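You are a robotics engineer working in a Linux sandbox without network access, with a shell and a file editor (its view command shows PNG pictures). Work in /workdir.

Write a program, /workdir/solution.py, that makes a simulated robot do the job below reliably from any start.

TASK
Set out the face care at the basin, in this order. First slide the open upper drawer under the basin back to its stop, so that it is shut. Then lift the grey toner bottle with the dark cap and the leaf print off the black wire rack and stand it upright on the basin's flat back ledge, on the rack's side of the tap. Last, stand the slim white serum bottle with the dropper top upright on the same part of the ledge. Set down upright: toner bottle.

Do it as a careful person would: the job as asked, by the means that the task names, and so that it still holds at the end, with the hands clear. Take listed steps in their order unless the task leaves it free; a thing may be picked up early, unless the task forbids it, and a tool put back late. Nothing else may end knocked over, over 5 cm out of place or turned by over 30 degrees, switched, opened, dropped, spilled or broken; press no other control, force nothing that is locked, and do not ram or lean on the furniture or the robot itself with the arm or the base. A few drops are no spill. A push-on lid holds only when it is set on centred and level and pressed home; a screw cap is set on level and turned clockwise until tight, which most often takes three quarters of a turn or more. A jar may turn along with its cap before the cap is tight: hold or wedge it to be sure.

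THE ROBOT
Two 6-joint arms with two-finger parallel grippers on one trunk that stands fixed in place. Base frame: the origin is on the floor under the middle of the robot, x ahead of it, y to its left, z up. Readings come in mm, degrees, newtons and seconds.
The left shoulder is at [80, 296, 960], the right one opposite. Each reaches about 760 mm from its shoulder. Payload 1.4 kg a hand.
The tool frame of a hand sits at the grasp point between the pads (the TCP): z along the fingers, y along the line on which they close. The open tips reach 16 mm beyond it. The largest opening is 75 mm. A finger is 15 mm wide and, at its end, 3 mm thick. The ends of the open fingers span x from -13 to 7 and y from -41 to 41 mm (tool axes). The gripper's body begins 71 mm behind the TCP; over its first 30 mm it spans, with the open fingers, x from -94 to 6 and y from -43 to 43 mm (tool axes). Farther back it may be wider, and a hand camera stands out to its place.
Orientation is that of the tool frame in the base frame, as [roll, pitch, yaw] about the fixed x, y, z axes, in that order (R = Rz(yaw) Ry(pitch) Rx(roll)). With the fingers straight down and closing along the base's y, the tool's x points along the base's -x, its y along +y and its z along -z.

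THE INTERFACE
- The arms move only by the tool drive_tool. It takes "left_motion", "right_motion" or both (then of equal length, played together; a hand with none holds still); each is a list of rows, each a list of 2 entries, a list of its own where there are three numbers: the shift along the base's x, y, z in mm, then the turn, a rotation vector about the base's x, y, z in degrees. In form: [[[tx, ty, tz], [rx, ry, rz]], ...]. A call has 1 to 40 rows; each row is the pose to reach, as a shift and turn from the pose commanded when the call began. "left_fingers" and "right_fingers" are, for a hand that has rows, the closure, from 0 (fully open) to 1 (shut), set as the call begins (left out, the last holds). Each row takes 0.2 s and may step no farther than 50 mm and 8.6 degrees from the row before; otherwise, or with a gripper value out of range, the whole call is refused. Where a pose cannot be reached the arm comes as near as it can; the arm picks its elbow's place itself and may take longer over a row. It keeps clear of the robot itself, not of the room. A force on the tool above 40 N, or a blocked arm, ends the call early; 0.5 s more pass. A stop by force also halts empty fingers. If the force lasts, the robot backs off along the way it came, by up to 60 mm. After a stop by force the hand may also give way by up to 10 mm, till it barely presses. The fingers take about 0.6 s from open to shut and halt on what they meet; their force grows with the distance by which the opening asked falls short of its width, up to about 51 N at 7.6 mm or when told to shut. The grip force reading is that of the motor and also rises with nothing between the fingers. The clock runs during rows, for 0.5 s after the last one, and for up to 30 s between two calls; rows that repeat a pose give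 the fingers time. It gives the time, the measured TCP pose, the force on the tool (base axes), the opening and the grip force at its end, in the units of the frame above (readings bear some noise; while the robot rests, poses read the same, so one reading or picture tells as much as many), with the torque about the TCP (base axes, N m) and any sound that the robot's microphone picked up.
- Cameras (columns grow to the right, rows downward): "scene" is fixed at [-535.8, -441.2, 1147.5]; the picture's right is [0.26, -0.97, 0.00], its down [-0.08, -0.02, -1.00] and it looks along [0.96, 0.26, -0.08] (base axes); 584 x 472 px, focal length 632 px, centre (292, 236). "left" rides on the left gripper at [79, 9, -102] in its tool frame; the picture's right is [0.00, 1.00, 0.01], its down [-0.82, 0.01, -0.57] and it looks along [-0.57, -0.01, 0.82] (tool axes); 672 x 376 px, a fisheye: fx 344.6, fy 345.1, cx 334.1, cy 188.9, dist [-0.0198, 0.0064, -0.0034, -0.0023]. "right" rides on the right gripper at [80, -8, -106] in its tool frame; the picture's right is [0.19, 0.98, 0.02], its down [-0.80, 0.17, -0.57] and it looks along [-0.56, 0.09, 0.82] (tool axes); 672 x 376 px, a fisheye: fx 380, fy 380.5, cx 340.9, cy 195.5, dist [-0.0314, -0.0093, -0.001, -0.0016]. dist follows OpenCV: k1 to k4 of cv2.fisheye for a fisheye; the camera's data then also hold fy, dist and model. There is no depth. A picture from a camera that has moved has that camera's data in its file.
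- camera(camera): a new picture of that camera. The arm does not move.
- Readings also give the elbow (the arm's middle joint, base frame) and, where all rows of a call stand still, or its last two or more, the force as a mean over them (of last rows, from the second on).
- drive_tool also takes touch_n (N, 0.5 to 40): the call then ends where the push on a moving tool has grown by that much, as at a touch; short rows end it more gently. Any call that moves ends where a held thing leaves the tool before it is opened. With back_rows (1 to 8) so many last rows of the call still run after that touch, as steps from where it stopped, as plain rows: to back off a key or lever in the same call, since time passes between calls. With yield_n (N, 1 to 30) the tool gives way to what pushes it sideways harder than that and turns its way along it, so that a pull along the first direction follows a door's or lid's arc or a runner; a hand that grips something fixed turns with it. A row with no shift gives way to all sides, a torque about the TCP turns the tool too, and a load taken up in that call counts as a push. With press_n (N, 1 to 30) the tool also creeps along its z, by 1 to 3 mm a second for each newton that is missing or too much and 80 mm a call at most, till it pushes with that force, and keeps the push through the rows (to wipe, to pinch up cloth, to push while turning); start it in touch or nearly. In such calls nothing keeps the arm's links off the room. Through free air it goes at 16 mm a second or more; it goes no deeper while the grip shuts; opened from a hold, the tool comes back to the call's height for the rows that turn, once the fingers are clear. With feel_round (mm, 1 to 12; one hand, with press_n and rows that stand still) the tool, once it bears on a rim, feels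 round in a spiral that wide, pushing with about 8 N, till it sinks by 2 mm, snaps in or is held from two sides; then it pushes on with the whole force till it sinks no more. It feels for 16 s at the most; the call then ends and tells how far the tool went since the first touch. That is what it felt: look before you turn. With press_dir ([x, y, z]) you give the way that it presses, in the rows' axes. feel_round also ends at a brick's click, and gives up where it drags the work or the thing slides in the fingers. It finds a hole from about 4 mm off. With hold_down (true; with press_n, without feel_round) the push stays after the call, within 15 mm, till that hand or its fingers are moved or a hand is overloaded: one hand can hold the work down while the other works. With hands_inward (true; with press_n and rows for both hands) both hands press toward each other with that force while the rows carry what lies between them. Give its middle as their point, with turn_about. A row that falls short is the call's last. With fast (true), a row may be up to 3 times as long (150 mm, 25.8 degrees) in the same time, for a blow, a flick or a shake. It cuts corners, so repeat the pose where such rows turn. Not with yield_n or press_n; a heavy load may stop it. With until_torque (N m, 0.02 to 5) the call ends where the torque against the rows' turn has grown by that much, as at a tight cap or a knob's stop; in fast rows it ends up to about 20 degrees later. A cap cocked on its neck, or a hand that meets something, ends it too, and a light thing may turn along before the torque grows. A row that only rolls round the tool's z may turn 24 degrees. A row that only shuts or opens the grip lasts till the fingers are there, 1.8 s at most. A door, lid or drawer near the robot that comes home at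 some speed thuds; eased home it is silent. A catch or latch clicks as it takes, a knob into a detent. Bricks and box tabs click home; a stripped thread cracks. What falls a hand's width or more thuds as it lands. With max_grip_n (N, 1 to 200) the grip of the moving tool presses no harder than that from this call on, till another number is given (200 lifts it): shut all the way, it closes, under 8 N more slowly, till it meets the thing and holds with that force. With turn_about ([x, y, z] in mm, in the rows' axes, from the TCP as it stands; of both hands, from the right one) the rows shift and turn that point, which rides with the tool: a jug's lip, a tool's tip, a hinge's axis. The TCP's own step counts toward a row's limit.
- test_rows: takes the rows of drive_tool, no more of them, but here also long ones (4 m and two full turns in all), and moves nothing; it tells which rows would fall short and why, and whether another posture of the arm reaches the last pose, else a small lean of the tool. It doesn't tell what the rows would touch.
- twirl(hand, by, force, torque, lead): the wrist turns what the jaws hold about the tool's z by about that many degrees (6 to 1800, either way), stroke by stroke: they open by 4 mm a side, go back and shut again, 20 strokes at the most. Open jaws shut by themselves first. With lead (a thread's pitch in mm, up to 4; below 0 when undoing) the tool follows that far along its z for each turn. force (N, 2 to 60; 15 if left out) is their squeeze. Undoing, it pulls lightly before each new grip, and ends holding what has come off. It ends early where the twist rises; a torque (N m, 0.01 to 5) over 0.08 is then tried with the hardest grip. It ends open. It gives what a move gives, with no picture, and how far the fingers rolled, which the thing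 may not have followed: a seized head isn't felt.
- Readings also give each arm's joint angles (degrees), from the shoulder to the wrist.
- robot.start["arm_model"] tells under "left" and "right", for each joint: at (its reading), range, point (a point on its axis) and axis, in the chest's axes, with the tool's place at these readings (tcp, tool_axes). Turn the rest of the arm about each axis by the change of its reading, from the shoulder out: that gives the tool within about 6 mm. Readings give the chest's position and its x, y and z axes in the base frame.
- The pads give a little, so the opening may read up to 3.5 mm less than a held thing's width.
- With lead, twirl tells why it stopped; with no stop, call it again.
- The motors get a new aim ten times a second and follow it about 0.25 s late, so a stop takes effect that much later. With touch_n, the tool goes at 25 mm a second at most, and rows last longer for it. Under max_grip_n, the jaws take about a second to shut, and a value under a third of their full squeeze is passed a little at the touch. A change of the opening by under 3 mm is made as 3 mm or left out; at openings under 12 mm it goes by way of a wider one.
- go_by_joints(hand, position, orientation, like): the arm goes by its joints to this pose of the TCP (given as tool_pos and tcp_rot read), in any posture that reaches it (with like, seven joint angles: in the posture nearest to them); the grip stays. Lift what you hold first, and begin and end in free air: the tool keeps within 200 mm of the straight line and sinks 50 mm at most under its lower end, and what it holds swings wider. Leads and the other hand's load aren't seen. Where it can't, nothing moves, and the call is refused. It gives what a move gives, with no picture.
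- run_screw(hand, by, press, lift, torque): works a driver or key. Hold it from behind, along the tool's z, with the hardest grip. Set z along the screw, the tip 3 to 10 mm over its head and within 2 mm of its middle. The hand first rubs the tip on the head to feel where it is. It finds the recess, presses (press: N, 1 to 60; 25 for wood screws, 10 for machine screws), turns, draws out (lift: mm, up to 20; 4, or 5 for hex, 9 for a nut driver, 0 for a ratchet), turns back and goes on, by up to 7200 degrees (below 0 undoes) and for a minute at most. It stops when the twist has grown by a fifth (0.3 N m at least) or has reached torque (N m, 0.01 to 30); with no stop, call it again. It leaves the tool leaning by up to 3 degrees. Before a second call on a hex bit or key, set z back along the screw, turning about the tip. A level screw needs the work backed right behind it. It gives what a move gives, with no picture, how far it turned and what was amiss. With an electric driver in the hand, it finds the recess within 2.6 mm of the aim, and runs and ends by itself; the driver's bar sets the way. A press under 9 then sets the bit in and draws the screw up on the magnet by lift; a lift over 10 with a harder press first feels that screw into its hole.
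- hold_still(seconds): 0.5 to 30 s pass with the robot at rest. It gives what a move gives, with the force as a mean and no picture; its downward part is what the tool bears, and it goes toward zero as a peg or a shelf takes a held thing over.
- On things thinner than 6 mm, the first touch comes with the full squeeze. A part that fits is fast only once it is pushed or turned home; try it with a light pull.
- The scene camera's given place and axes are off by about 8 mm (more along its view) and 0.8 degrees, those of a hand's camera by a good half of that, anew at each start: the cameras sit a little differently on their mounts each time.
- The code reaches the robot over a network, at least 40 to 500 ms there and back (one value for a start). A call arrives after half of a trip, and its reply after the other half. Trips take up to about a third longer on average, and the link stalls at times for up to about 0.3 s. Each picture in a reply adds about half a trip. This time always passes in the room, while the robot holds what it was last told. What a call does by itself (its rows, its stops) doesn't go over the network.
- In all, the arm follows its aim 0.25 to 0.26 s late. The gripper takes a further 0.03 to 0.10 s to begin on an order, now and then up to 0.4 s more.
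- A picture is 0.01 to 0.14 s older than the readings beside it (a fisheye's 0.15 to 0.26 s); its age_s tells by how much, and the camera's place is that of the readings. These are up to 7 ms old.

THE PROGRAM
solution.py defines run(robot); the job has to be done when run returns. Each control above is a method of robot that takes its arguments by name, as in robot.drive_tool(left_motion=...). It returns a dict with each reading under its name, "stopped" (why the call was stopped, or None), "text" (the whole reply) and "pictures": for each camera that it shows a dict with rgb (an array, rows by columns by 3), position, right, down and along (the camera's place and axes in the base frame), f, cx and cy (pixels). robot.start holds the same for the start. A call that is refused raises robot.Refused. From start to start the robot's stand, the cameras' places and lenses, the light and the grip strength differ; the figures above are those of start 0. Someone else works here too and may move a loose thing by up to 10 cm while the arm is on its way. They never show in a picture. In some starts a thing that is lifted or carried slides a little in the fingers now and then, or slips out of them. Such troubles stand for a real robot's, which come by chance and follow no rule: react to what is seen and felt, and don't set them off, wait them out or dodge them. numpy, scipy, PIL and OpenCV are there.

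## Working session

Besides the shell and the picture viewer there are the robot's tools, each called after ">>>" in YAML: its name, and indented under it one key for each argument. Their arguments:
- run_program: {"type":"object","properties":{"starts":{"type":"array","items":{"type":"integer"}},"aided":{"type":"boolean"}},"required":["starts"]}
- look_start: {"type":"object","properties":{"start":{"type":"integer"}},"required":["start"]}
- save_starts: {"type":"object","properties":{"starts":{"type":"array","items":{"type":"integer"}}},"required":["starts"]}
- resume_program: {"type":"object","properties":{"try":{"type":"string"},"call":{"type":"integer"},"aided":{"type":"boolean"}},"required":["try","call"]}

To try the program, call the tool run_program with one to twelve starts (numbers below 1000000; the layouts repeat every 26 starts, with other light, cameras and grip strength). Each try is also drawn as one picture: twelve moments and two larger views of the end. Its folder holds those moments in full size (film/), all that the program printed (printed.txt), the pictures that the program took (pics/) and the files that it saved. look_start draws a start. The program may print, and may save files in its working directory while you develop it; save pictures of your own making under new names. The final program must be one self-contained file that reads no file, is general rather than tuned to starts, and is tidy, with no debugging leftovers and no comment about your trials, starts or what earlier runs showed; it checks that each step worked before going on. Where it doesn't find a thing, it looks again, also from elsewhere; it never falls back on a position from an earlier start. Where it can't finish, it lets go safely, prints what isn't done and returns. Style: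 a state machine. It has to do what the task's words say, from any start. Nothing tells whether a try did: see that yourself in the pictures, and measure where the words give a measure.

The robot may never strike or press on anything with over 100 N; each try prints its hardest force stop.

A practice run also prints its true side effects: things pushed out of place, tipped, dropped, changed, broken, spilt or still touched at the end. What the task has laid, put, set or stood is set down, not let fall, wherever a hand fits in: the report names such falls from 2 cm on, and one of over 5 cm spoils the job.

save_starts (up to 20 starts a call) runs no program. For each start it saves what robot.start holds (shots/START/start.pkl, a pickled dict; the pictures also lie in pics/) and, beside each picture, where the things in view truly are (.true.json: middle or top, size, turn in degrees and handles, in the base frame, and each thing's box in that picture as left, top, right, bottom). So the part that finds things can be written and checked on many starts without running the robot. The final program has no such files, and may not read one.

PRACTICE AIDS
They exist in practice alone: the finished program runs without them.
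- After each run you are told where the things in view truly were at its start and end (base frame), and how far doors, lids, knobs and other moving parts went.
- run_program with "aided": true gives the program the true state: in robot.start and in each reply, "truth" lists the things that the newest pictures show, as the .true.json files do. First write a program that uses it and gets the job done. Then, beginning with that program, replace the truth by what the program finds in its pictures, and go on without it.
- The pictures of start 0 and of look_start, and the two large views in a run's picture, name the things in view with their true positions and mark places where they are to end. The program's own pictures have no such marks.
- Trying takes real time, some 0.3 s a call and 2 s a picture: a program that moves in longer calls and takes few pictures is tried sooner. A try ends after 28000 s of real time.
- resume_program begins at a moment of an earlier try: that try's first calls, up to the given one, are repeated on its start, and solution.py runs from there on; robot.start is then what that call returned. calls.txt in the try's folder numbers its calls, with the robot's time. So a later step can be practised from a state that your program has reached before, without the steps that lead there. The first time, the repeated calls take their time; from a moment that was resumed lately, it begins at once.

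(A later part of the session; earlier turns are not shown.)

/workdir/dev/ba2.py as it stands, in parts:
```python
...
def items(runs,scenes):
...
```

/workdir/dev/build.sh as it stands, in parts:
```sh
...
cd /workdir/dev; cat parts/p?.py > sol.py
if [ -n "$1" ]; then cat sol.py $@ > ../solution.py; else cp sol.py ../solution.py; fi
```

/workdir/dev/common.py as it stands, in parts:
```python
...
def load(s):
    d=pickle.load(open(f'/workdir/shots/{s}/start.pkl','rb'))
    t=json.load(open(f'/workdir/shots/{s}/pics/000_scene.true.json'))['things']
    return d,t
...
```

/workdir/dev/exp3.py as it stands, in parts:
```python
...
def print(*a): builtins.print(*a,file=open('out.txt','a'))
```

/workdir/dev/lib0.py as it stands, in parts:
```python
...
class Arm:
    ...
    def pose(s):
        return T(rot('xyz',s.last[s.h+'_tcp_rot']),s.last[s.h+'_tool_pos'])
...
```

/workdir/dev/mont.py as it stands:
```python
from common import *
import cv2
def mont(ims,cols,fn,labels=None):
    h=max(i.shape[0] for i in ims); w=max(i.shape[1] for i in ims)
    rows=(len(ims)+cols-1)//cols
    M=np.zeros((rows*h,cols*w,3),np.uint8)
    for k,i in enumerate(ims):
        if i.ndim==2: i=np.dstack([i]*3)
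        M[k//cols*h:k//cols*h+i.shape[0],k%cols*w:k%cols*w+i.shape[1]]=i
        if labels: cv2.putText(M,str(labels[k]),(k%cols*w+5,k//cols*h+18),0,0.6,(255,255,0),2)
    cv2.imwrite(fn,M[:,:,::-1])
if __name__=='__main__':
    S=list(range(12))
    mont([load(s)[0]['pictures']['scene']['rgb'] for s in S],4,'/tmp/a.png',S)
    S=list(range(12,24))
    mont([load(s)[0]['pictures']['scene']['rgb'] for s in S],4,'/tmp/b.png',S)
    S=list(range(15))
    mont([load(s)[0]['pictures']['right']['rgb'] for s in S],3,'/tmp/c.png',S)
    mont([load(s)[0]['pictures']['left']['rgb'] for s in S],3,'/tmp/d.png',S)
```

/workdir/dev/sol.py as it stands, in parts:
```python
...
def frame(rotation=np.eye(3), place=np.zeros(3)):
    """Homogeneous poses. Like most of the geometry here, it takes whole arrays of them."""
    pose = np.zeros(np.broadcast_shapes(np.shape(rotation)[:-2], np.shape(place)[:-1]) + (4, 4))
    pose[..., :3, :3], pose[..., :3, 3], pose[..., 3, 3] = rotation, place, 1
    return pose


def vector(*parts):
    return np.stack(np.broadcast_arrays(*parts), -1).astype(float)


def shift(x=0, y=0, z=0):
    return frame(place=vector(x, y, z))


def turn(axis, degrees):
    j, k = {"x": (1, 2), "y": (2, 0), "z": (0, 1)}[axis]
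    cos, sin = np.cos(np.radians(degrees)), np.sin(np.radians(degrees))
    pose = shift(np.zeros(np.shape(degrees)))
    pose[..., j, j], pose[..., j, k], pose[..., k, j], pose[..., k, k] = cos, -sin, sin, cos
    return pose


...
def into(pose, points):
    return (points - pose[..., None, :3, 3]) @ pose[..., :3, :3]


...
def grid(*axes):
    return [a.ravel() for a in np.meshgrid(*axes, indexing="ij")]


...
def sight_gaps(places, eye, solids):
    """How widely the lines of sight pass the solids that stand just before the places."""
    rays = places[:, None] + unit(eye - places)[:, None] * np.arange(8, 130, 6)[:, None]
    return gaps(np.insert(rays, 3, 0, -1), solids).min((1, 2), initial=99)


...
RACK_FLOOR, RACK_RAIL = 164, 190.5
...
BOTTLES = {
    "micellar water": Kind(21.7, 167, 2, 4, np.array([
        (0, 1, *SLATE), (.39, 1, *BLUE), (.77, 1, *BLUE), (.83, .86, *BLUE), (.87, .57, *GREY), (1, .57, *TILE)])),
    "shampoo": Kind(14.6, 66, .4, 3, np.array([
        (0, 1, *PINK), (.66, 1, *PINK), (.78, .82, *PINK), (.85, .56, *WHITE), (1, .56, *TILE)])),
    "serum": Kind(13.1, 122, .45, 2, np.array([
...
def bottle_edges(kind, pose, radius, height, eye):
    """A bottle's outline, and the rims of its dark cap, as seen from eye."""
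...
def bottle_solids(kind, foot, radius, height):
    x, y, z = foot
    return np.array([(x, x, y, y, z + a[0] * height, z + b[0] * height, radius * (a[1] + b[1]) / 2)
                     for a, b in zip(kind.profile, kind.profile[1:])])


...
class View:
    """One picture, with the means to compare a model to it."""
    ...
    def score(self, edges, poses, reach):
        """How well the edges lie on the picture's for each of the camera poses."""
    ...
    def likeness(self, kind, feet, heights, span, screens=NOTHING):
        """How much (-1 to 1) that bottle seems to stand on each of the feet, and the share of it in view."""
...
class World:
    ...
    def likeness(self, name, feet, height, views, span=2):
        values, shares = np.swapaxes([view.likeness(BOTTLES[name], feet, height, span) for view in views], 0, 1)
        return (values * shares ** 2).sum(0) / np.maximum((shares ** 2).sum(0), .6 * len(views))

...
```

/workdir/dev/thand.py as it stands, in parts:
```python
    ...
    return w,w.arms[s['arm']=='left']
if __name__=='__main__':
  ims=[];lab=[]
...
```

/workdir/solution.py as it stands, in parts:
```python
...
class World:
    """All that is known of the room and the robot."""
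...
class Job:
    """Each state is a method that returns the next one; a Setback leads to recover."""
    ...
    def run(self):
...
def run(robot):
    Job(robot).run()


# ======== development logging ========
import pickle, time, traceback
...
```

```bash
cd /workdir/dev && cat pv.py; cut -c1-170 /workdir/runs/014_start40/out.txt | sed -n '/find_bottles/,$p' | head -60 | grep -v '^ grasp'; python3 pv.py 014_start45 2 v08 v10 v11 v12 v13 v14
```

```text
import sys,glob,cv2,numpy as np,pickle,os
from mont import mont
# pv.py run cols item... ; item = call number or vNN
if os.path.exists('/tmp/a.png'): os.remove('/tmp/a.png')
r=sys.argv[1]; cols=int(sys.argv[2]); ims=[]; C={}
for it in sys.argv[3:]:
    rr=r
    if ':' in it: rr,it=it.split(':')
    if it[0]=='v': im=cv2.imread(f'../runs/{rr}/{it}.jpg')[:,:,::-1]
    else:
        if rr not in C: C[rr]=pickle.load(open(f'../runs/{rr}/rec.pkl','rb'))
        (k,p),=C[rr][int(it)][2]['pictures'].items(); im=((p['rgb']/255.)**.7*255).astype(np.uint8)
        if k!='scene': im=im[::-1,::-1]
    if cols>3 and im.shape[1]==672: im=im[:,170:510]
    ims.append(im)
mont(ims,cols,'/tmp/a.png',sys.argv[3:])
find_bottles
 24 t63 r 26 [183.4 -140.6 251.8 94.4 29.5 -19.5] F [1 -2 -3] g 74.40 
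 v08 n 215 jump [0.9 -0.7 -0.8]
 26 t70 r 24 [50.8 -191.5 222.1 72.6 26. 5.6] F [13 -3 -6] g 74.40 
 v09 n 291 jump [0.7 1.3 1. ]
 locate micellar water 0.72 (([132.4, 29.8, 21.7, 159.5]), 164)
 locate shampoo 0.72 (([54.6, -1.6, 14.6, 68.5]), 164)
 locate serum 0.74 (([169.5, -2.5, 13.1, 119.7]), 164)
 locate toner 0.65 (([78.4, 23.7, 20.1, 113.9]), 164)
 v10 n 518 jump [0.1 0.1 0.1] se[169.4 -2.4 13.5 119.1] to[78.9 25.3 19.7 112.7]
choose_grasp
approach
 28 t81 r 4 [49. -189.8 220.6 72.5 25.7 5.7] F [-2 1 2] g 38.40 
 29 t87 r 28 [89.4 -57.1 268.2 97.9 3.2 -0.3] F [-3 4 2] g 38.40 
 v11 n 154 jump [1.9 -2.4 -0.2] se[169.2 -2.5 13.6 118.9] to[78.1 22.5 19.5 112. ]
 like micellar water 0.80 0.71
 like shampoo 0.87 0.60
 like serum 0.68 0.86
 like toner 0.52 0.71
 31 t92 r 8 [85.4 -18.9 270.2 98.1 2.8 0.2] F [-2 0 0] g 38.40 
 32 t93 r 1 [86.5 -19.8 266. 97.5 3.4 -0.2] F [2 -3 0] g 38.40 
 33 t94 r 1 [84.8 -20. 268.1 97.8 2.9 0.2] F [1 0 0] g 38.40 
 v12 n 135 jump [0.8 1. -0.3] se[169.4 -2.3 13.7 118.9] to[77.9 22.5 19.5 112.1]
 like toner 0.38 0.73
 35 t98 r 5 [79.7 -0.8 269.3 98.1 2.4 0.5] F [5 -6 -3] g 38.40 
 36 t99 r 1 [80.2 -0.8 269.5 98. 2.6 0.3] F [6 -8 -2] g 38.40 
 37 t100 r 1 [80.8 -1.3 265.1 98. 3.2 -0.2] F [1 -1 0] g 38.40 
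 v13 n 121 jump [0.4 -0.1 -0.2] se[169.5 -2. 13.8 118.9] to[77.7 22.7 19.5 112. ]
 39 t104 r 5 [78.4 19.2 266.5 98.3 2.9 -0.2] F [5 -8 -2] g 38.40 
 v14 n 106 jump [0.5 -0.1 0.2] se[169.8 -1.8 13.8 118.9] to[77.2 22.9 19.5 112.1]
grip
 41 t108 r 4 [80. 21.1 270.1 98. 2. 0.4] F [2 -4 -1] g 0.00 tontilt 5 
recover
 42 t109 r 1 [79.4 20.4 270.9 98. 2.2 0.3] F [0 1 0] g 0.00 tontilt 5 
 43 t111 r 4 [79.4 20.5 270.7 98. 2.2 0.3] F [1 0 -1] g 29.00 
 44 t114 r 11 [88.9 -57.4 270.7 98.1 2.7 -0. ] F [-4 6 2] g 29.00 
find_bottles
 45 t119 r 16 [182.2 -186.5 266.9 101.6 30.7 -5. ] F [-3 3 2] g 75.00 
 v15 n 425 jump [-0.5 0.2 -1.3] se[169.2 -1.9 13.8 119.3] to[77.1 22. 19.5 111.9]
 47 t125 r 16 [74. -159.3 213.6 77.3 22.7 5.9] F [0 0 2] g 75.00 
 v16 n 412 jump [0.5 0.2 0.7] se[169.4 -2. 13.8 119.1] to[75.6 23.8 19.6 112.3]
 locate micellar water 0.72 (([132.1, 29.9, 21.7, 159.5]), 164)
 locate shampoo 0.76 (([54.3, 0.9, 14.6, 68.9]), 164)
 locate serum 0.72 (([169.3, -2. , 13.1, 120.3]), 164)
 locate toner 0.79 (([77. , 39.1, 20.1, 117.4]), 164)
 v17 n 410 jump [0.1 0.2 0.1] se[169.4 -1.9 13.6 118.9] to[77. 38.6 20.4 117.1]
choose_grasp
approach
 49 t142 r 4 [72.4 -157.2 212.2 77. 22.6 6. ] F [1 0 1] g 33.40 
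 50 t147 r 18 [81.2 -42.9 262.2 94. 0.6 -0.2] F [-3 3 2] g 33.40 
```

View /tmp/a.png

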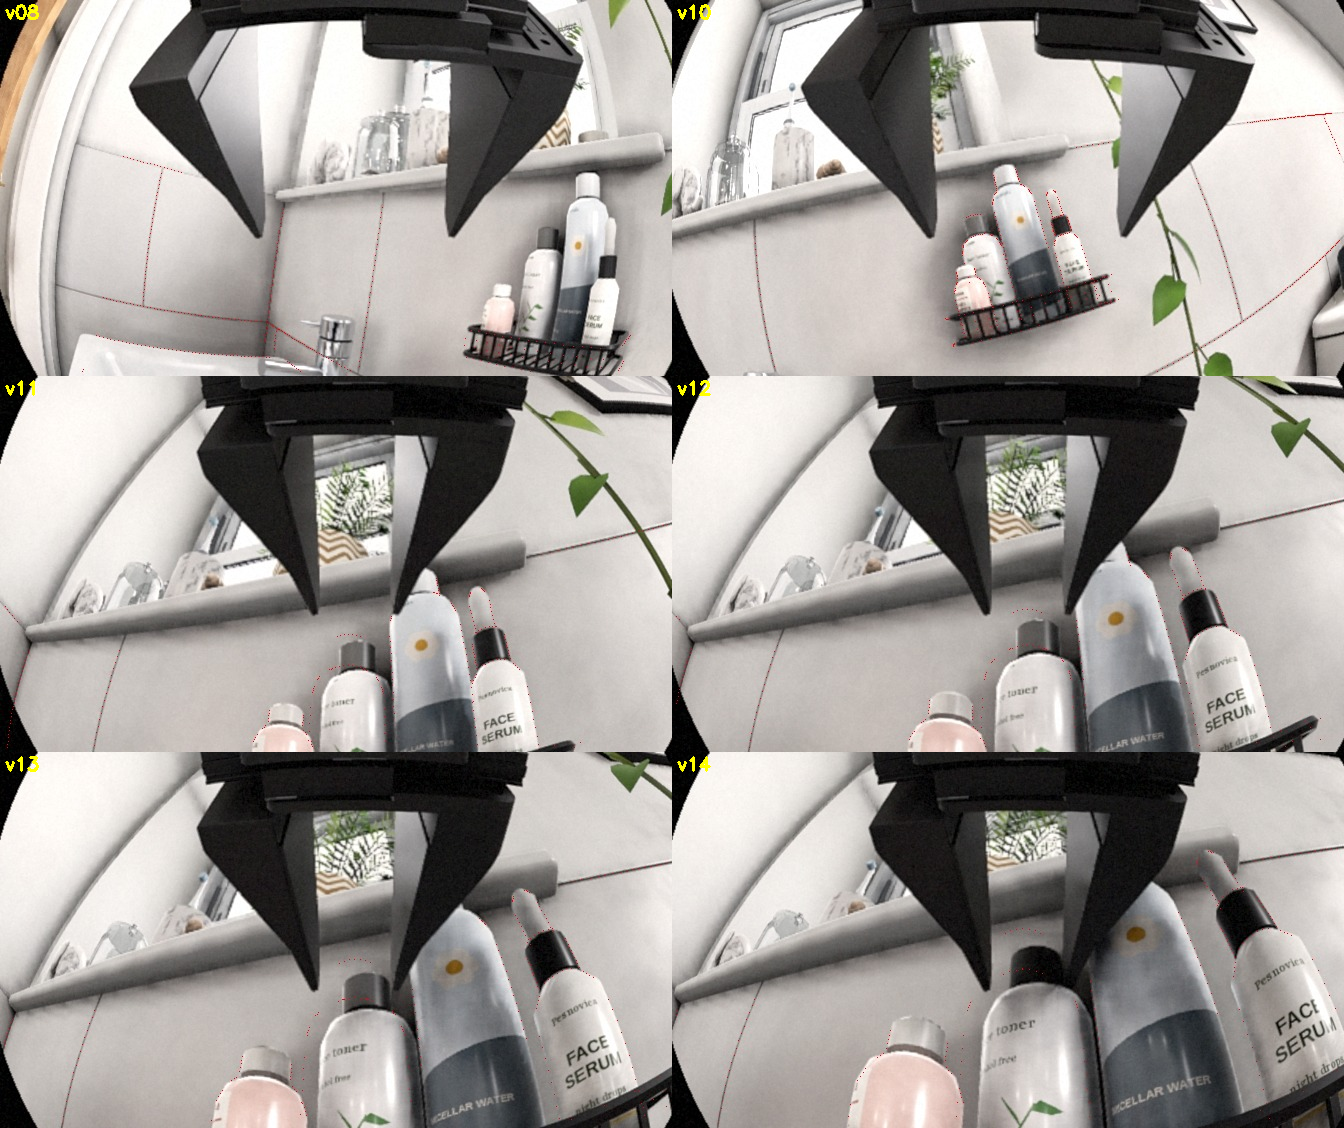

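```bash
cd /workdir/dev && cat > trk.py <<'E'
import sys,pickle,numpy as np
from sol import *
np.set_printoptions(precision=1,suppress=True)
for r in sys.argv[1:]:
    R=pickle.load(open(f'../runs/{r}/rec.pkl','rb')); print('==',r)
    le=[t for t in R[0][2]['truth'] if t['name']=='basin ledge']
    if not le: print('no ledge'); continue
    le=le[0]; W=shift(*le.get('top',le.get('centre')))@turn('z',le.get('turn',0)); last={}
    if r==sys.argv[1]: print(le)
    for i,(n,k,rep) in enumerate(R):
        for t in rep.get('truth',[]):
            if t['name'].endswith('bottle') and t['centre'][2]>760:
                p=np.array(t['centre']); nm=t['name']
                if nm not in last or norm(p-last[nm])>3:
                    if i<int(45): print(i,n,nm,p,t.get('tilt'),t.get('turn'))
                    last[nm]=p
E
python3 trk.py 014_start45 014_start40 014_start36 014_start28
```

```text
== 014_start45
{'name': 'basin ledge', 'top': [803.0, -262.0, 853.0], 'size': [160.0, 90.0], 'yaw': -131.0}
0 start face toner bottle [ 777. -355. 1078.] 0 None
0 start face serum bottle [ 701. -388. 1078.] 0 None
4 drive_tool travel shampoo bottle [ 761. -310. 1050.] 0 None
4 drive_tool micellar water bottle [ 747. -386. 1101.] 0 None
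== 014_start40
0 start face toner bottle [ 703. -546. 1079.] 0 None
0 start face serum bottle [ 609. -571. 1080.] 0 None
4 drive_tool travel shampoo bottle [ 696. -497. 1054.] 0 None
4 drive_tool micellar water bottle [ 658. -571. 1100.] 0 None
41 drive_tool face toner bottle [ 709. -545. 1080.] 5 None
43 drive_tool face toner bottle [ 705. -539. 1079.] 0 None
== 014_start36
0 start face toner bottle [ 655. -331. 1075.] 0 None
0 start face serum bottle [ 571. -374. 1075.] 0 None
0 start travel shampoo bottle [ 635. -285. 1049.] 0 None
0 start micellar water bottle [ 610. -345. 1098.] 0 None
39 drive_tool face toner bottle [ 659. -328. 1075.] 0 None
41 drive_tool face toner bottle [ 657. -310. 1082.] 0 None
43 drive_tool face toner bottle [ 658. -308. 1076.] 0 None
== 014_start28
0 start face toner bottle [ 654. -516. 1071.] 0 None
0 start face serum bottle [ 565. -535. 1075.] 0 None
0 start travel shampoo bottle [ 649. -462. 1045.] 0 None
4 drive_tool micellar water bottle [ 611. -533. 1095.] 0 None
42 drive_tool face toner bottle [ 664. -502. 1075.] 1 None
44 drive_tool face toner bottle [ 666. -503. 1082.] 2 None
```

```bash
cd /workdir/dev && ls ../runs/014_start45 | grep -v '^v[0-9]'; ls ../runs | head -3; ls; cat replay8.py; du -sh ../runs; df -h /workdir | tail -1
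```

```text
calls.txt
film
film.png
jl.pkl
out.txt
pics
printed.txt
rec.pkl
solution.py
002_start1
004_start0
004_start10
F.json
F2.json
P.json
P3.json
armerr.py
ba.py
ba2.py
ba3.py
bprof.py
bprof2.py
build.sh
col0.py
common.py
cov3.pkl
dplan.py
ed.py
exp1.py
exp2.py
exp3.py
fba.py
fba2.py
fing0.py
fric.py
kin0.py
lib0.py
mont.py
ov.py
parts
parts008
poses.pkl
poses3.pkl
probe.py
pv.py
reach.py
rect1.py
replay8.py
sm.py
sol.py
sol008.py
stiff.py
t2.py
tab.py
tail.py
tbody.py
test6.py
tglob.py
thand.py
thand2.py
tj.py
tj2.py
tj3.py
tj4.py
tloc.py
tplan.py
tplan2.py
trk.py
vis0.py
import pickle,sys,copy,numpy as np,time
import sol008 as S
class Fake:
    Refused=KeyError
    def __init__(s,R): s.R=R; s.i=0; s.start=R[0][2]
    def __getattr__(s,n):
        def f(**k):
            s.i+=1; assert s.R[s.i][0]==n,(s.i,n); return s.R[s.i][2]
        return f
for st in sys.argv[1:]:
    R=pickle.load(open(f'../runs/008_start{st}/rec.pkl','rb')); F=Fake(R); job=S.Job(F); out=[]
    def pic(self,f=S.Arm.picture):
        v=f(self); w=self.world; b=w.belief
        out.append(dict(call=F.i,state=sys._getframe(1).f_code.co_name,state2=sys._getframe(2).f_code.co_name,arm=self.name,ways=[a.way.copy() for a in w.arms],mean=b.mean.copy(),cov=b.cov.copy(),slots=dict(b.slots),floors=dict(w.floors),readings=w.readings,grip=job.grip,todo=list(job.todo),picture=v.picture,start=F.start))
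        return v
    old=S.Arm.picture; S.Arm.picture=pic; t=time.time(); job.run(); S.Arm.picture=old
    print(st,F.i,len(R),time.time()-t); pickle.dump(out,open(f'/tmp/snap{st}.pkl','wb'))
1.6G	../runs
/dev/vda        252G  3.3G   78G   4% /
```

```bash
cd /workdir/dev && mkdir -p surv && cat > dumpsurv.py <<'E'
import pickle,sys,copy,numpy as np,time,glob,types,os,io,contextlib
class Fake:
    Refused=KeyError
    def __init__(s,R): s.R=R; s.i=0; s.start=R[0][2]
    def __getattr__(s,n):
        def f(**k):
            s.i+=1; assert s.R[s.i][0]==n,(s.i,n); return s.R[s.i][2]
        return f
for r in sys.argv[1:]:
    nm=r.split('/')[-1]
    S=types.ModuleType('S'); exec(open(r+'/solution.py').read().split('# ======== dev')[0],S.__dict__)
    R=pickle.load(open(r+'/rec.pkl','rb')); F=Fake(R); job=S.Job(F); out=[]
    def truth(i):
        T={}
        for n,k,rep in R[:i+1]:
            for t in rep.get('truth',[]):
                if t['name']=='basin ledge' or (t['name'].endswith('bottle') and t['centre'][2]>760): T[t['name']]=t
        return T
    def sv(w,views,floor,f=S.World.survey):
        before={n:(w.belief[n].copy(),w.floors[n]) for n in w.floors}
        vs=[dict(picture=v.picture,pose=v.pose.copy(),free=v.free.copy()) for v in views]
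        f(w,views,floor)
        out.append(dict(call=F.i,views=vs,floor=floor,before=before,after={n:(w.belief[n].copy(),w.floors[n]) for n in w.floors},truth=truth(F.i),room=w.belief['room'].copy()))
    S.World.survey=sv; t=time.time()
    try:
        with contextlib.redirect_stdout(io.StringIO()): job.run()
    except Exception as e: print('diverged',repr(e))
    print(nm,F.i,len(R),len(out),round(time.time()-t),flush=True); pickle.dump(out,open(f'surv/{nm}.pkl','wb'))
E
export OMP_NUM_THREADS=1 OPENBLAS_NUM_THREADS=1
(python3 dumpsurv.py ../runs/014_start{45,40,36,28,31} > /tmp/d1.txt 2>&1 &); python3 dumpsurv.py ../runs/014_start{32,34,35,37,39}; sleep 20; cat /tmp/d1.txt
```

```text
014_start32 125 126 3 61
014_start34 124 125 3 63
014_start35 147 148 4 91
014_start37 113 114 3 61
014_start39 110 111 3 62
014_start45 179 180 6 129
014_start40 141 142 4 82
014_start36 175 176 8 107
```

```bash
cd /workdir/dev && export OMP_NUM_THREADS=1 OPENBLAS_NUM_THREADS=1
(python3 dumpsurv.py ../runs/013_start{15,17,19,2,4} > /tmp/d1.txt 2>&1 &); python3 dumpsurv.py ../runs/013_start9 ../runs/012_start*; sleep 10; cat /tmp/d1.txt
cat > tsurv.py <<'E'
import sys,glob,pickle,time
from sol import *
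np.set_printoptions(precision=1,suppress=True)
TN={'micellar water':'micellar water bottle','shampoo':'travel shampoo bottle','serum':'face serum bottle','toner':'face toner bottle'}
def cases(pat='*'):
    for f in sorted(glob.glob(f'surv/{pat}.pkl')):
        for i,c in enumerate(pickle.load(open(f,'rb'))):
            T=c['truth']; le=T.get('basin ledge')
            if le is None: continue
            W=shift(*le['top'])@turn('z',c['room'][3])
            c['true']={n:np.r_[into(W,np.array(T[t]['centre']))[0]-Z*T[t]['size'][2]/2,T[t]['size'][0]/2,T[t]['size'][2],T[t].get('tilt',0)] for n,t in TN.items() if t in T}
            c['id']=f[5:-4].replace('_start','.')+f'#{i}'
            yield c
def views(c):
    vs=[]
    for d in c['views']:
        v=View(d['picture']); v.pose=d['pose']; v.free=d['free']; vs.append(v)
    return vs
if __name__=='__main__':
    for c in cases():
        print(c['id'],c['floor'],*[f"{n[:3]}{(c['after'][n][0]-c['true'][n][[0,1,3,4]])[[0,1,3]] if n in c['after'] else None}" for n in c['true']])
E
python3 tsurv.py | sed 's/  */ /g; s/\[ /[/g'
```

```text
013_start9 87 88 2 87
012_start15 145 146 4 75
012_start16 120 121 3 54
012_start26 130 131 4 63
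012_start3 144 145 4 64
013_start15 118 119 3 95
013_start17 91 92 2 63
013_start19 96 97 2 53
013_start2 140 141 15 90
 3 64
014_start31 120 121 3 90
012.15#0 164 mic[0.4 0.5 -0.3] sha[0.3 0.3 2.2] ser[1.9 -0.8 -0.6] ton[0.2 -0.3 1.6]
012.15#1 164 mic[0. 1.7 -0.9] sha[0.7 0.5 2.2] ser[1.1 1.9 -1.3] ton[-0. 1.8 0.6]
012.15#2 164 mic[-0.7 3.3 -1. ] sha[0.4 1.7 1.9] ser[0.9 1.9 -1.4] ton[0.7 -2.3 1.1]
012.15#3 164 mic[-0.4 2.9 -0.3] sha[0.2 2.5 1.7] ser[0.5 2.8 -1. ] ton[1.2 -1.1 0.8]
012.16#0 164 mic[-0.7 3.4 0.4] sha[-0.8 2.5 0.8] ser[0.2 0.6 0.2] ton[-1.1 1.1 1. ]
012.16#1 164 mic[-0.9 2.8 0. ] sha[-0.4 1.5 0.5] ser[0.3 0.7 -0.6] ton[-0.7 1.7 -0.2]
012.16#2 164 mic[-0.9 1.2 -1. ] sha[-0.8 1.5 0.8] ser[0.1 2.2 -0.1] ton[-1.5 1.3 0. ]
012.26#0 164 mic[-0. -1.3 -1.2] sha[-0.7 0.6 0.8] ser[0.1 -6.2 -2. ] ton[-0.3 -2. -0. ]
012.26#1 164 mic[0.1 -0.3 -1. ] sha[-0.8 0.4 0.5] ser[0.9 -5.6 -1.3] ton[0.8 0.4 1.5]
012.26#2 164 mic[-0.1 -0.7 -1.5] sha[-0.5 0.2 0.8] ser[0.4 -0.4 0.2] ton[0.8 -0.5 1.8]
012.26#3 164 mic[-0.1 -0.6 -0.8] sha[-0.4 -0.1 0.9] ser[-0.3 -4.4 -1.3] ton[-1.3 3.7 0.4]
012.3#0 164 mic[-1. 1.1 -0.9] sha[-0.9 0.7 0.6] ser[0. 3.4 0.7] ton[-0.3 1.9 -0.1]
012.3#1 164 mic[-1. 2.1 -0.4] sha[-1.2 1.6 0.2] ser[-0.2 2.2 0.1] ton[-0.8 1.5 -0.2]
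012.3#2 164 mic[-1.1 2. -0.3] sha[-1.1 1.1 0.6] ser[0.1 2.8 0.3] ton[-0.5 2.9 0.1]
012.3#3 164 mic[-0.8 1.8 -0.7] sha[-0.8 1.4 0.8] ser[0.1 0.8 0.2] ton[0. 0.2 -0. ]
013.15#0 164 mic[-0.2 0.3 -0.3] sha[0.5 -0.2 2.4] ser[1. -0.5 -0.2] ton[-0.3 -1.8 1.8]
013.15#1 164 mic[-0.4 2.3 -0.2] sha[0.5 2.3 2. ] ser[1.3 1.2 -1.2] ton[-0.2 1.5 0.6]
013.15#2 164 mic[-0.5 2. -1.1] sha[0.7 2.2 2.2] ser[1. 2.1 -1. ] ton[0.8 -1.6 1. ]
013.17#0 164 mic[-0.8 -1.2 -0.9] sha[-0.3 0.1 2.1] ser[0.8 0.3 1.4] ton[0.4 -0.9 -0.1]
013.17#1 164 mic[-0.6 0.2 -0.9] sha[0.4 0.3 2.1] ser[1.1 2.4 0.4] ton[-0.7 2.7 -0.4]
013.19#0 164 mic[-0.8 -3.8 -2. ] sha[-0.8 0.3 2.2] ser[-0.9 -1.4 0.3] ton[-0.6 -1.8 0.8]
013.19#1 164 mic[-1.1 0.9 0.4] sha[-0.4 0.5 2.3] ser[-0.3 -0.3 0.8] ton[-0.3 -1. 0.5]
013.2#0 164 mic[-0.9 -0.8 -0.7] sha[-0.9 -0.4 1.5] ser[3.9 -20. -1.9] ton[-0.8 -2.8 -0.1]
013.2#1 164 mic[-0.4 -1.4 -1.2] sha[-0.8 -0.1 1.6] ser[0.5 -3.9 -0.4] ton[-4.8 -8.3 -0.8]
013.2#2 164 mic[0.1 0.4 -0.8] sha[0.5 -1. 1.6] ser[1.4 -3.4 -1.1] ton[0.6 0.4 1.3]
013.2#3 164 mic[-0.1 1.4 0.2] sha[0.1 0.2 1.7] ser[1.4 -0.6 -0.2] tonNone
013.2#4 0 mic[0.2 0.8 0.1] sha[-0.3 0.7 1.2] ser[0.7 0.2 0.5] tonNone
013.2#5 164 mic[-0.2 0.4 0.1] sha[-0.2 -0.6 1.5] ser[0.9 1.7 0.6] tonNone
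013.2#6 0 mic[-0.2 1. 0.3] sha[-0.6 -1.1 0.3] ser[0.2 0.3 0.5] tonNone
013.2#7 164 mic[-0.6 1.8 -0.5] shaNone ser[0.5 0.4 0.8] tonNone
013.2#8 0 mic[-0.5 0.9 -0.5] sha[-0.3 -0.7 2. ] ser[0.5 1. 0.1] tonNone
013.2#9 164 mic[-0.6 0.1 0.8] sha[-1. 0.4 2.2] ser[0.1 3.5 1.2] tonNone
013.2#10 0 mic[-0.5 1.1 0.9] sha[-1. 0.3 1.8] ser[0.5 2.4 1.4] tonNone
013.2#11 164 mic[-0.8 0.8 -0.7] sha[-1.1 1.3 0.7] ser[-0.2 -1.4 0.6] tonNone
013.2#12 0 mic[-0.3 0.7 -0.6] sha[-0.7 0.9 -0.5] ser[-0.9 -2.4 1. ] tonNone
013.2#13 164 mic[-0.8 -0.3 -0.5] sha[-0.6 -2.1 1.1] ser[1.6 -0.8 0.4] tonNone
013.2#14 0 mic[-0.4 0.1 -0.2] sha[-0.6 -1.6 0.2] ser[0.6 1. 0.4] tonNone
013.9#0 164 mic[0.3 -1.7 0.2] sha[-0.1 -1.2 1. ] ser[-0.6 -2.9 0.2] ton[-0. -1.4 -0.3]
013.9#1 164 mic[-0.4 -0.9 -0.7] sha[-0.6 -0.9 0.9] ser[-0.1 -0.8 0.3] ton[-0.5 0.2 0.1]
014.28#0 164 mic[-0.9 -0.6 -0.7] sha[-0.6 0.2 1.6] ser[0.6 -2.4 -0.5] ton[-1. -2.4 1.5]
014.28#1 164 mic[-0.4 0.4 -0.7] sha[-0.2 0.3 1.5] ser[0.9 -1.6 -0.4] ton[-0.5 0.1 1.3]
014.28#2 164 mic[0.1 -0.2 -0.6] sha[-0.2 0.7 1.4] ser[1. -2.6 -0.8] ton[0.5 -1.3 0.6]
014.31#0 164 mic[-1.1 0.2 -2.4] sha[-1.3 1.7 1. ] ser[-0.6 2.5 0.2] ton[-0.8 -0.9 -0.4]
014.31#1 164 mic[-0.9 1.4 -1.8] sha[-0.9 1.3 0.7] ser[-0.2 2.7 0.7] ton[-1.8 2.1 -0.2]
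014.31#2 164 mic[-1. 0.5 -2.2] sha[-0.9 1.5 0.9] ser[-0.3 3. 1.2] ton[-1. -0.1 -0.3]
014.32#0 164 mic[0.2 0.6 -1. ] sha[0.4 1.6 0.8] ser[0.8 -1.4 -0.5] ton[0.7 1. -0.4]
014.32#1 164 mic[-0. 1.7 -0.9] sha[0.2 2. 0.7] ser[1. -1.2 -0.8] ton[0.5 0.7 -0.5]
014.32#2 164 mic[-0.2 1. -1. ] sha[-0.1 1.7 0.6] ser[0.2 1.3 0.1] ton[-0. 0.1 0.1]
014.34#0 164 mic[-1.2 -0.2 -1.6] sha[-0.4 -0.3 1.8] ser[-0.4 0.8 0. ] ton[-0.7 -1.7 0.1]
014.34#1 164 mic[-0.8 1.7 -0.4] sha[-0.5 1.8 1.8] ser[0.4 2.7 0.3] ton[-1. 1.3 1.5]
014.34#2 164 mic[-0.9 1.4 -0.6] sha[0.3 1.1 2.1] ser[0.4 2.5 0.8] ton[0.2 -1.7 0.7]
014.35#0 164 mic[-1. -1. -0.7] sha[-0.9 2. 0.9] ser[-0. 1.6 0.7] ton[-1. 3.2 1.3]
014.35#1 164 mic[-1.3 5.1 1.2] sha[-1.2 1.6 0.8] ser[0.2 2.7 0.5] ton[-1. 0.1 0.1]
014.35#2 164 mic[-0.9 2.7 0.3] sha[-0.8 -0. 0.9] ser[-0.5 -0.7 0.6] ton[0. 0.9 -0.5]
014.35#3 164 mic[-1.4 3.9 0.3] sha[-0.5 1.4 1.2] ser[0.2 2.8 1.7] ton[0.2 -0.9 0.8]
014.36#0 164 mic[0.2 3.3 -0.8] sha[0.4 2.3 0.9] ser[1.4 -2.2 -1.8] ton[-4.3 10.5 -0.1]
014.36#1 164 mic[0.2 2.5 -0.2] sha[0.1 1.9 1.2] ser[1.6 -2.2 -1.2] ton[0.2 3. -0. ]
014.36#2 164 mic[0.1 1.6 -0.9] sha[-0.2 1.3 1.2] ser[1.6 -3.5 -1.6] ton[0.5 2. 0.3]
014.36#3 164 mic[-0.1 2.1 -0.9] sha[0.3 0.9 1.1] ser[0.2 2.7 1.1] ton[-0.4 1. -0.3]
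014.36#4 164 mic[0.3 0.4 -1.4] sha[0.3 0.7 1.2] serNone ton[-0.4 1.2 -0.2]
014.36#5 0 mic[0.1 1. -0.4] sha[0.1 0.5 1.4] serNone ton[-0.3 0.5 -0.7]
014.36#6 164 mic[0.4 1.8 -1.2] sha[0.2 1.6 1.1] ser[1.6 -2.5 -0.7] ton[-0.6 1.4 -0.4]
014.36#7 164 mic[0.1 2.6 -0.8] sha[0. 1.6 1.1] ser[2.5 -2. -1.3] ton[-0.7 0.8 -0.4]
014.37#0 164 mic[-0.3 -0.6 -1.2] sha[0.1 -2.3 1.3] ser[-0.2 -0.6 -0. ] ton[-1. -2.9 1. ]
014.37#1 164 mic[-0.4 2.1 -0.3] sha[-0. 0.4 1.2] ser[0.2 -1.1 -0.1] ton[-1.1 2.6 1.8]
014.37#2 164 mic[-0.2 1.2 -0.2] sha[-0. 0.1 1.2] ser[-0. -0.6 -0.4] ton[-1.5 2.2 -0.2]
014.39#0 164 mic[-0.8 -3.8 -0.2] sha[0.4 -3.1 1.5] ser[-0.2 -2.4 1.5] ton[-2.7 -1.7 1.2]
014.39#1 164 mic[-0.7 -0.7 0. ] sha[0.2 -0. 1.1] ser[-0. -1. 1.5] ton[-0. -0.4 1.5]
014.39#2 164 mic[-0.7 0.3 1.2] sha[-0.3 0.3 1.7] ser[0.8 -3. 0.6] ton[-0.3 -1.5 0.7]
014.40#0 164 mic[-1.4 0.9 -0.5] sha[-1.4 -1. -0.5] ser[-0.6 1.5 -0.3] ton[-5.2 -16.7 -3.1]
014.40#1 164 mic[-1.6 1.1 -0.5] sha[-1.6 1.6 -0.1] ser[-0.9 1.9 0.3] ton[-0.4 2.5 0.4]
014.40#2 164 mic[-1.6 1.9 -0.4] sha[-1.8 1.7 0.1] ser[-0.9 2. 0.4] ton[-1.5 2.3 0.5]
014.40#3 164 mic[-1.6 1.5 -0.8] sha[-1.7 0.7 -0.1] ser[-1.2 1.7 -0.2] ton[-1.6 1.3 0.1]
014.45#0 164 mic[-1. -0.6 -0.9] sha[-0.5 1.7 2.7] ser[-0.7 2. 1.8] ton[-3. -8.8 -1. ]
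014.45#1 164 mic[-1.7 0.2 -0.8] sha[-1.1 3.1 2.6] ser[-1.4 1.1 1.1] ton[-1.1 -0.2 1.7]
014.45#2 164 mic[-1. 0.1 -0.3] sha[95.3 10.3 6.4] ser[-1.3 -4.1 -0.4] ton[-1.2 0.6 1.6]
014.45#3 164 mic[-1.1 1.5 -0.7] sha[52.4 -3.8 6.1] ser[-1.6 -6.5 0.6] ton[-1.3 -0.1 0.6]
014.45#4 164 mic[-1.2 2.6 -0.5] shaNone ser[-1.1 0.9 1.6] ton[-1.4 -0.1 0.6]
014.45#5 0 mic[-1.7 1.4 0.4] shaNone ser[-1.5 0.1 1.5] ton[-1.6 1.2 0.9]
```

```bash
cd /workdir/dev && cat > tsurv2.py <<'E'
from tsurv import *
w=World.__new__(World); rng=np.random.default_rng(0)
for c in cases():
    if c['floor']!=164: continue
    for n,t in c['true'].items():
        if t[5]>20 or abs(t[2]-164)>8: continue
        a=c['after'].get(n)
        if a is not None and norm(a[0][:2]-t[:2])<5.5: continue
        vs=views(c); o=[]
        for p in ([t[[0,1,3,4]]]+([a[0]] if a else [])):
            ch=rng.normal(size=(600,3))*(1.2,1.8,1.5); feet=vector(p[0],p[1],164)+ch*(1,1,0); h=p[3]+ch[:,2]
            o.append(np.array([w.likeness(n,feet,np.full(600,BOTTLES[n].height),vs,4).max()]+[w.likeness(n,feet,h,vs,s).max() for s in (3,2,1.5)]+[v.likeness(BOTTLES[n],feet,h,2)[1].mean() for v in vs])*100)
        print(c['id'],n,None if a is None else a[0][:2]-t[:2],'true',o[0].round(),'found',*[x.round() for x in o[1:]],[v.pose[:3,3].round() for v in vs])
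E
python3 tsurv2.py | sed 's/  */ /g; s/\[ /[/g; s/array//g; s/\. / /g'
```

```text
012.26#0 serum [0.1 -6.2] true [64 64 60 58 100 100.] found [65 65 63 61 100 100.] [([222., -253., 235.]), ([19., -268., 215.])]
012.26#1 serum [0.9 -5.6] true [63 63 60 57 100 100.] found [63 64 61 59 100 100.] [([223., -263., 241.]), ([4., -282., 221.])]
013.2#0 serum [3.9 -20 ] true [68 71 70 69 100 94.] found [78 80 77 73 100 51.] [([213., -270., 246.]), ([17., -272., 228.])]
013.2#1 toner [-4.8 -8.3] true [61 64 63 61 100 100.] found [65 69 65 60 100 100.] [([188., -246., 223.]), ([40., -285., 218.])]
013.2#7 shampoo None true [49 49 46 44 100 100.] found [([335., -175., 201.]), ([185., -301., 330.])]
014.36#0 toner [-4.3 10.5] true [49 44 46 48 100 100.] found [59 58 55 53 100 100.] [([221., -277., 215.]), ([35., -321., 215.])]
014.36#4 serum None true [39 40 42 41 77 48.] found [([189., -245., 224.]), ([53., -271., 212.])]
014.40#0 toner [-5.2 -16.7] true [68 67 64 62 100 100.] found [67 75 70 67 83 100.] [([224., -261., 236.]), ([9., -306., 192.])]
014.45#0 toner [-3 -8.8] true [61 60 58 58 100 100.] found [67 64 60 58 100 100.] [([219., -282., 238.]), ([49., -313., 178.])]
014.45#2 shampoo [95.3 10.3] true [48 51 55 53 100 100.] found [55 59 52 48 100 100.] [([218., -251., 190.]), ([69., -289., 197.])]
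014.45#3 serum [-1.6 -6.5] true [85 84 82 80 100 100.] found [83 82 80 78 100 100.] [([222., -284., 298.]), ([78., -321., 214.])]
```

```bash
cd /workdir/dev && cat > tsurv3.py <<'E'
from tsurv import *
# score volumes on the rack for all cases, for trying out combinations
w=World.__new__(World); out=[]
part=int(sys.argv[1])
for k,c in enumerate(cases()):
    if c['floor']!=164 or k%2!=part: continue
    if not c['id'][-2:] in ('#0','#1') and c['id'][:6] not in ('014.36','014.45','013.2#'): continue
    vs=views(c)
    for n,t in c['true'].items():
        if t[5]>20 or abs(t[2]-164)>8: continue
        kind=BOTTLES[n]
        d=vector(*grid(np.arange(-9,9.1,1),np.arange(-24,24.1,2),np.arange(-4.5,4.6,1.5)))
        f0=vector(t[0],t[1],164); feet=f0+d*(1,1,0); h=t[4]+d[:,2]
        scr=np.vstack([bottle_solids(BOTTLES[m],vector(u[0],u[1],u[2]),u[3],u[4]) for m,u in c['true'].items() if m!=n and u[5]<20])
        S={}
        S['like']=w.likeness(n,feet,h,vs,1.5); S['like1']=w.likeness(n,feet,h,vs,.8)
        for reach in (2,3):
            a=b=0; na=nb=0
            for v in vs:
                eye=v.pose[:3,3]; e=bottle_edges(kind,shift(*f0),kind.radius,t[4],eye); e=e[e[:,2]>RACK_RAIL]
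                P=frame(place=-d)@v.pose
                a=a+v.score(e,P,reach); na+=len(e)
                e=e[sight_gaps(e[:,:3],eye,scr)>0]; b=b+v.score(e,P,reach); nb+=len(e)
            S[f'ch{reach}']=a/na; S[f'chs{reach}']=b/nb
        out.append((c['id'],n,d,h/kind.height,{k:np.float32(x) for k,x in S.items()}))
pickle.dump(out,open(f'/tmp/vol{part}.pkl','wb'))
E
export OMP_NUM_THREADS=1 OPENBLAS_NUM_THREADS=1; time (python3 tsurv3.py 0 & python3 tsurv3.py 1; wait)
cat > tsurv4.py <<'E'
import pickle,numpy as np
V=pickle.load(open('/tmp/vol0.pkl','rb'))+pickle.load(open('/tmp/vol1.pkl','rb'))
def ev(lab,f):
    o=[]
    for n in ('toner','serum','shampoo','micellar water'):
        E=np.array([np.linalg.norm(d[(f(S)-8*(h-1)**2).argmax(),:2]) for i,m,d,h,S in V if m==n]); o.append(f'{n[:3]} {np.median(E):.1f} {np.sort(E)[-3:].round()}')
    print(lab.ljust(14),*o)
for k in V[0][4]: ev(k,lambda S:S[k])
for l in ('like','like1'):
  for k in ('ch2','ch3','chs3'):
    for w in (1,2): ev(f'{l}+{w}{k}',lambda S:S[l]+w*S[k])
E
python3 tsurv4.py
```

```text
like           ton 2.0 [ 9. 11. 17.] ser 2.0 [ 6. 21. 22.] sha 2.0 [2. 4. 4.] mic 2.0 [2. 4. 6.]
like1          ton 2.0 [ 9. 12. 19.] ser 2.0 [4. 4. 4.] sha 2.0 [ 4.  7. 12.] mic 2.0 [4. 4. 4.]
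ch2            ton 2.0 [4. 4. 4.] ser 2.0 [ 4.  4. 14.] sha 2.0 [12. 17. 18.] mic 2.0 [2. 2. 4.]
chs2           ton 2.0 [4. 4. 4.] ser 2.0 [ 4.  4. 14.] sha 2.0 [12. 17. 18.] mic 2.0 [2. 2. 4.]
ch3            ton 2.0 [4. 4. 4.] ser 2.0 [ 4.  4. 14.] sha 2.0 [ 9. 10. 17.] mic 2.0 [2. 2. 4.]
chs3           ton 2.0 [4. 4. 4.] ser 2.0 [ 4.  4. 14.] sha 2.0 [ 9. 10. 17.] mic 2.0 [2. 2. 4.]
like+1ch2      ton 2.0 [ 4.  4. 13.] ser 2.0 [4. 4. 4.] sha 2.0 [4. 5. 6.] mic 2.0 [2. 2. 4.]
like+2ch2      ton 2.0 [ 4.  4. 13.] ser 2.0 [4. 4. 4.] sha 2.0 [4. 5. 6.] mic 2.0 [2. 2. 4.]
like+1ch3      ton 2.0 [ 4.  4. 13.] ser 2.0 [4. 4. 4.] sha 2.0 [2. 3. 6.] mic 2.0 [2. 4. 4.]
like+2ch3      ton 2.0 [ 4.  4. 13.] ser 2.0 [4. 4. 4.] sha 2.0 [4. 5. 6.] mic 2.0 [2. 2. 4.]
like+1chs3     ton 2.0 [ 4.  4. 13.] ser 2.0 [4. 4. 4.] sha 2.0 [2. 3. 6.] mic 2.0 [2. 4. 4.]
like+2chs3     ton 2.0 [4. 4. 4.] ser 2.0 [4. 4. 4.] sha 2.0 [4. 5. 6.] mic 2.0 [2. 2. 4.]
like1+1ch2     ton 2.0 [ 4.  4. 12.] ser 2.0 [4. 4. 4.] sha 2.0 [4. 5. 6.] mic 2.0 [4. 4. 4.]
like1+2ch2     ton 2.0 [ 4.  4. 12.] ser 2.0 [4. 4. 4.] sha 2.0 [ 6. 10. 18.] mic 2.0 [2. 2. 4.]
like1+1ch3     ton 2.0 [4. 4. 4.] ser 2.0 [4. 4. 4.] sha 2.0 [2. 3. 6.] mic 2.0 [4. 4. 4.]
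like1+2ch3     ton 2.0 [4. 4. 4.] ser 2.0 [4. 4. 4.] sha 2.0 [4. 5. 6.] mic 2.0 [2. 4. 4.]
like1+1chs3    ton 2.0 [4. 4. 4.] ser 2.0 [4. 4. 4.] sha 2.0 [2. 3. 6.] mic 2.0 [4. 4. 4.]
like1+2chs3    ton 2.0 [4. 4. 4.] ser 2.0 [4. 4. 4.] sha 2.0 [4. 5. 6.] mic 2.0 [2. 4. 4.]
real	1m2.106s
user	1m53.439s
sys	0m3.009s
```

```bash
cd /workdir/dev && mkdir -p looks && python3 - <<'E'
s=open('dumpsurv.py').read()
a=s.index('    def sv('); b=s.index('; t=time.time()')
s=s[:a]+'''    def st(w,view,arm=None,least=25,f=S.World.study):
        n=f(w,view,arm,least)
        if w.floors: out.append(dict(call=F.i,state=sys._getframe(1).f_code.co_name+'.'+sys._getframe(2).f_code.co_name,views=[dict(picture=view.picture,pose=view.pose.copy(),free=view.free.copy())],floor=None,after={n:(w.belief[n].copy(),w.floors[n]) for n in w.floors},truth=truth(F.i),room=w.belief['room'].copy()))
        return n
    S.World.study=st'''+s[b:]
open('dumplook.py','w').write(s.replace('surv/','looks/'))
E
export OMP_NUM_THREADS=1 OPENBLAS_NUM_THREADS=1
(python3 dumplook.py ../runs/014_start{45,40,36,28} > /tmp/d1.txt 2>&1 &); python3 dumplook.py ../runs/014_start{32,34,35,37,39,31}; cat /tmp/d1.txt; cat ed.py
```

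```text
014_start32 125 126 24 59
014_start34 124 125 24 62
014_start35 147 148 32 89
014_start37 113 114 24 61
014_start39 110 111 24 62
014_start31 120 121 24 57
014_start45 179 180 41 126
014_start40 141 142 31 79
014_start36 175 176 49 106
014_start28 119 120 24 57
import glob,re
def rep(a,b):
    n=0
    for f in sorted(glob.glob('/workdir/dev/parts/p?.py')):
        s=open(f).read(); k=s.count(a); n+=k
        if k: open(f,'w').write(s.replace(a,b))
    if n!=1: print('!! count',n,a[:60])
def fn(name,new):
    """replace def name (top level or method)"""
    n=0
    for f in sorted(glob.glob('/workdir/dev/parts/p?.py')):
        L=open(f).read().split('\n')
        for i,l in enumerate(L):
            if l.strip().startswith('def '+name):
                ind=len(l)-len(l.lstrip()); j=i+1
                while j<len(L) and (not L[j].strip() or len(L[j])-len(L[j].lstrip())>ind): j+=1
                if new:
                    while not L[j-1].strip(): j-=1
                L[i:j]=new.strip('\n').split('\n') if new else []; open(f,'w').write('\n'.join(L)); n+=1; break
    if n!=1: print('!! count',n,name)
```

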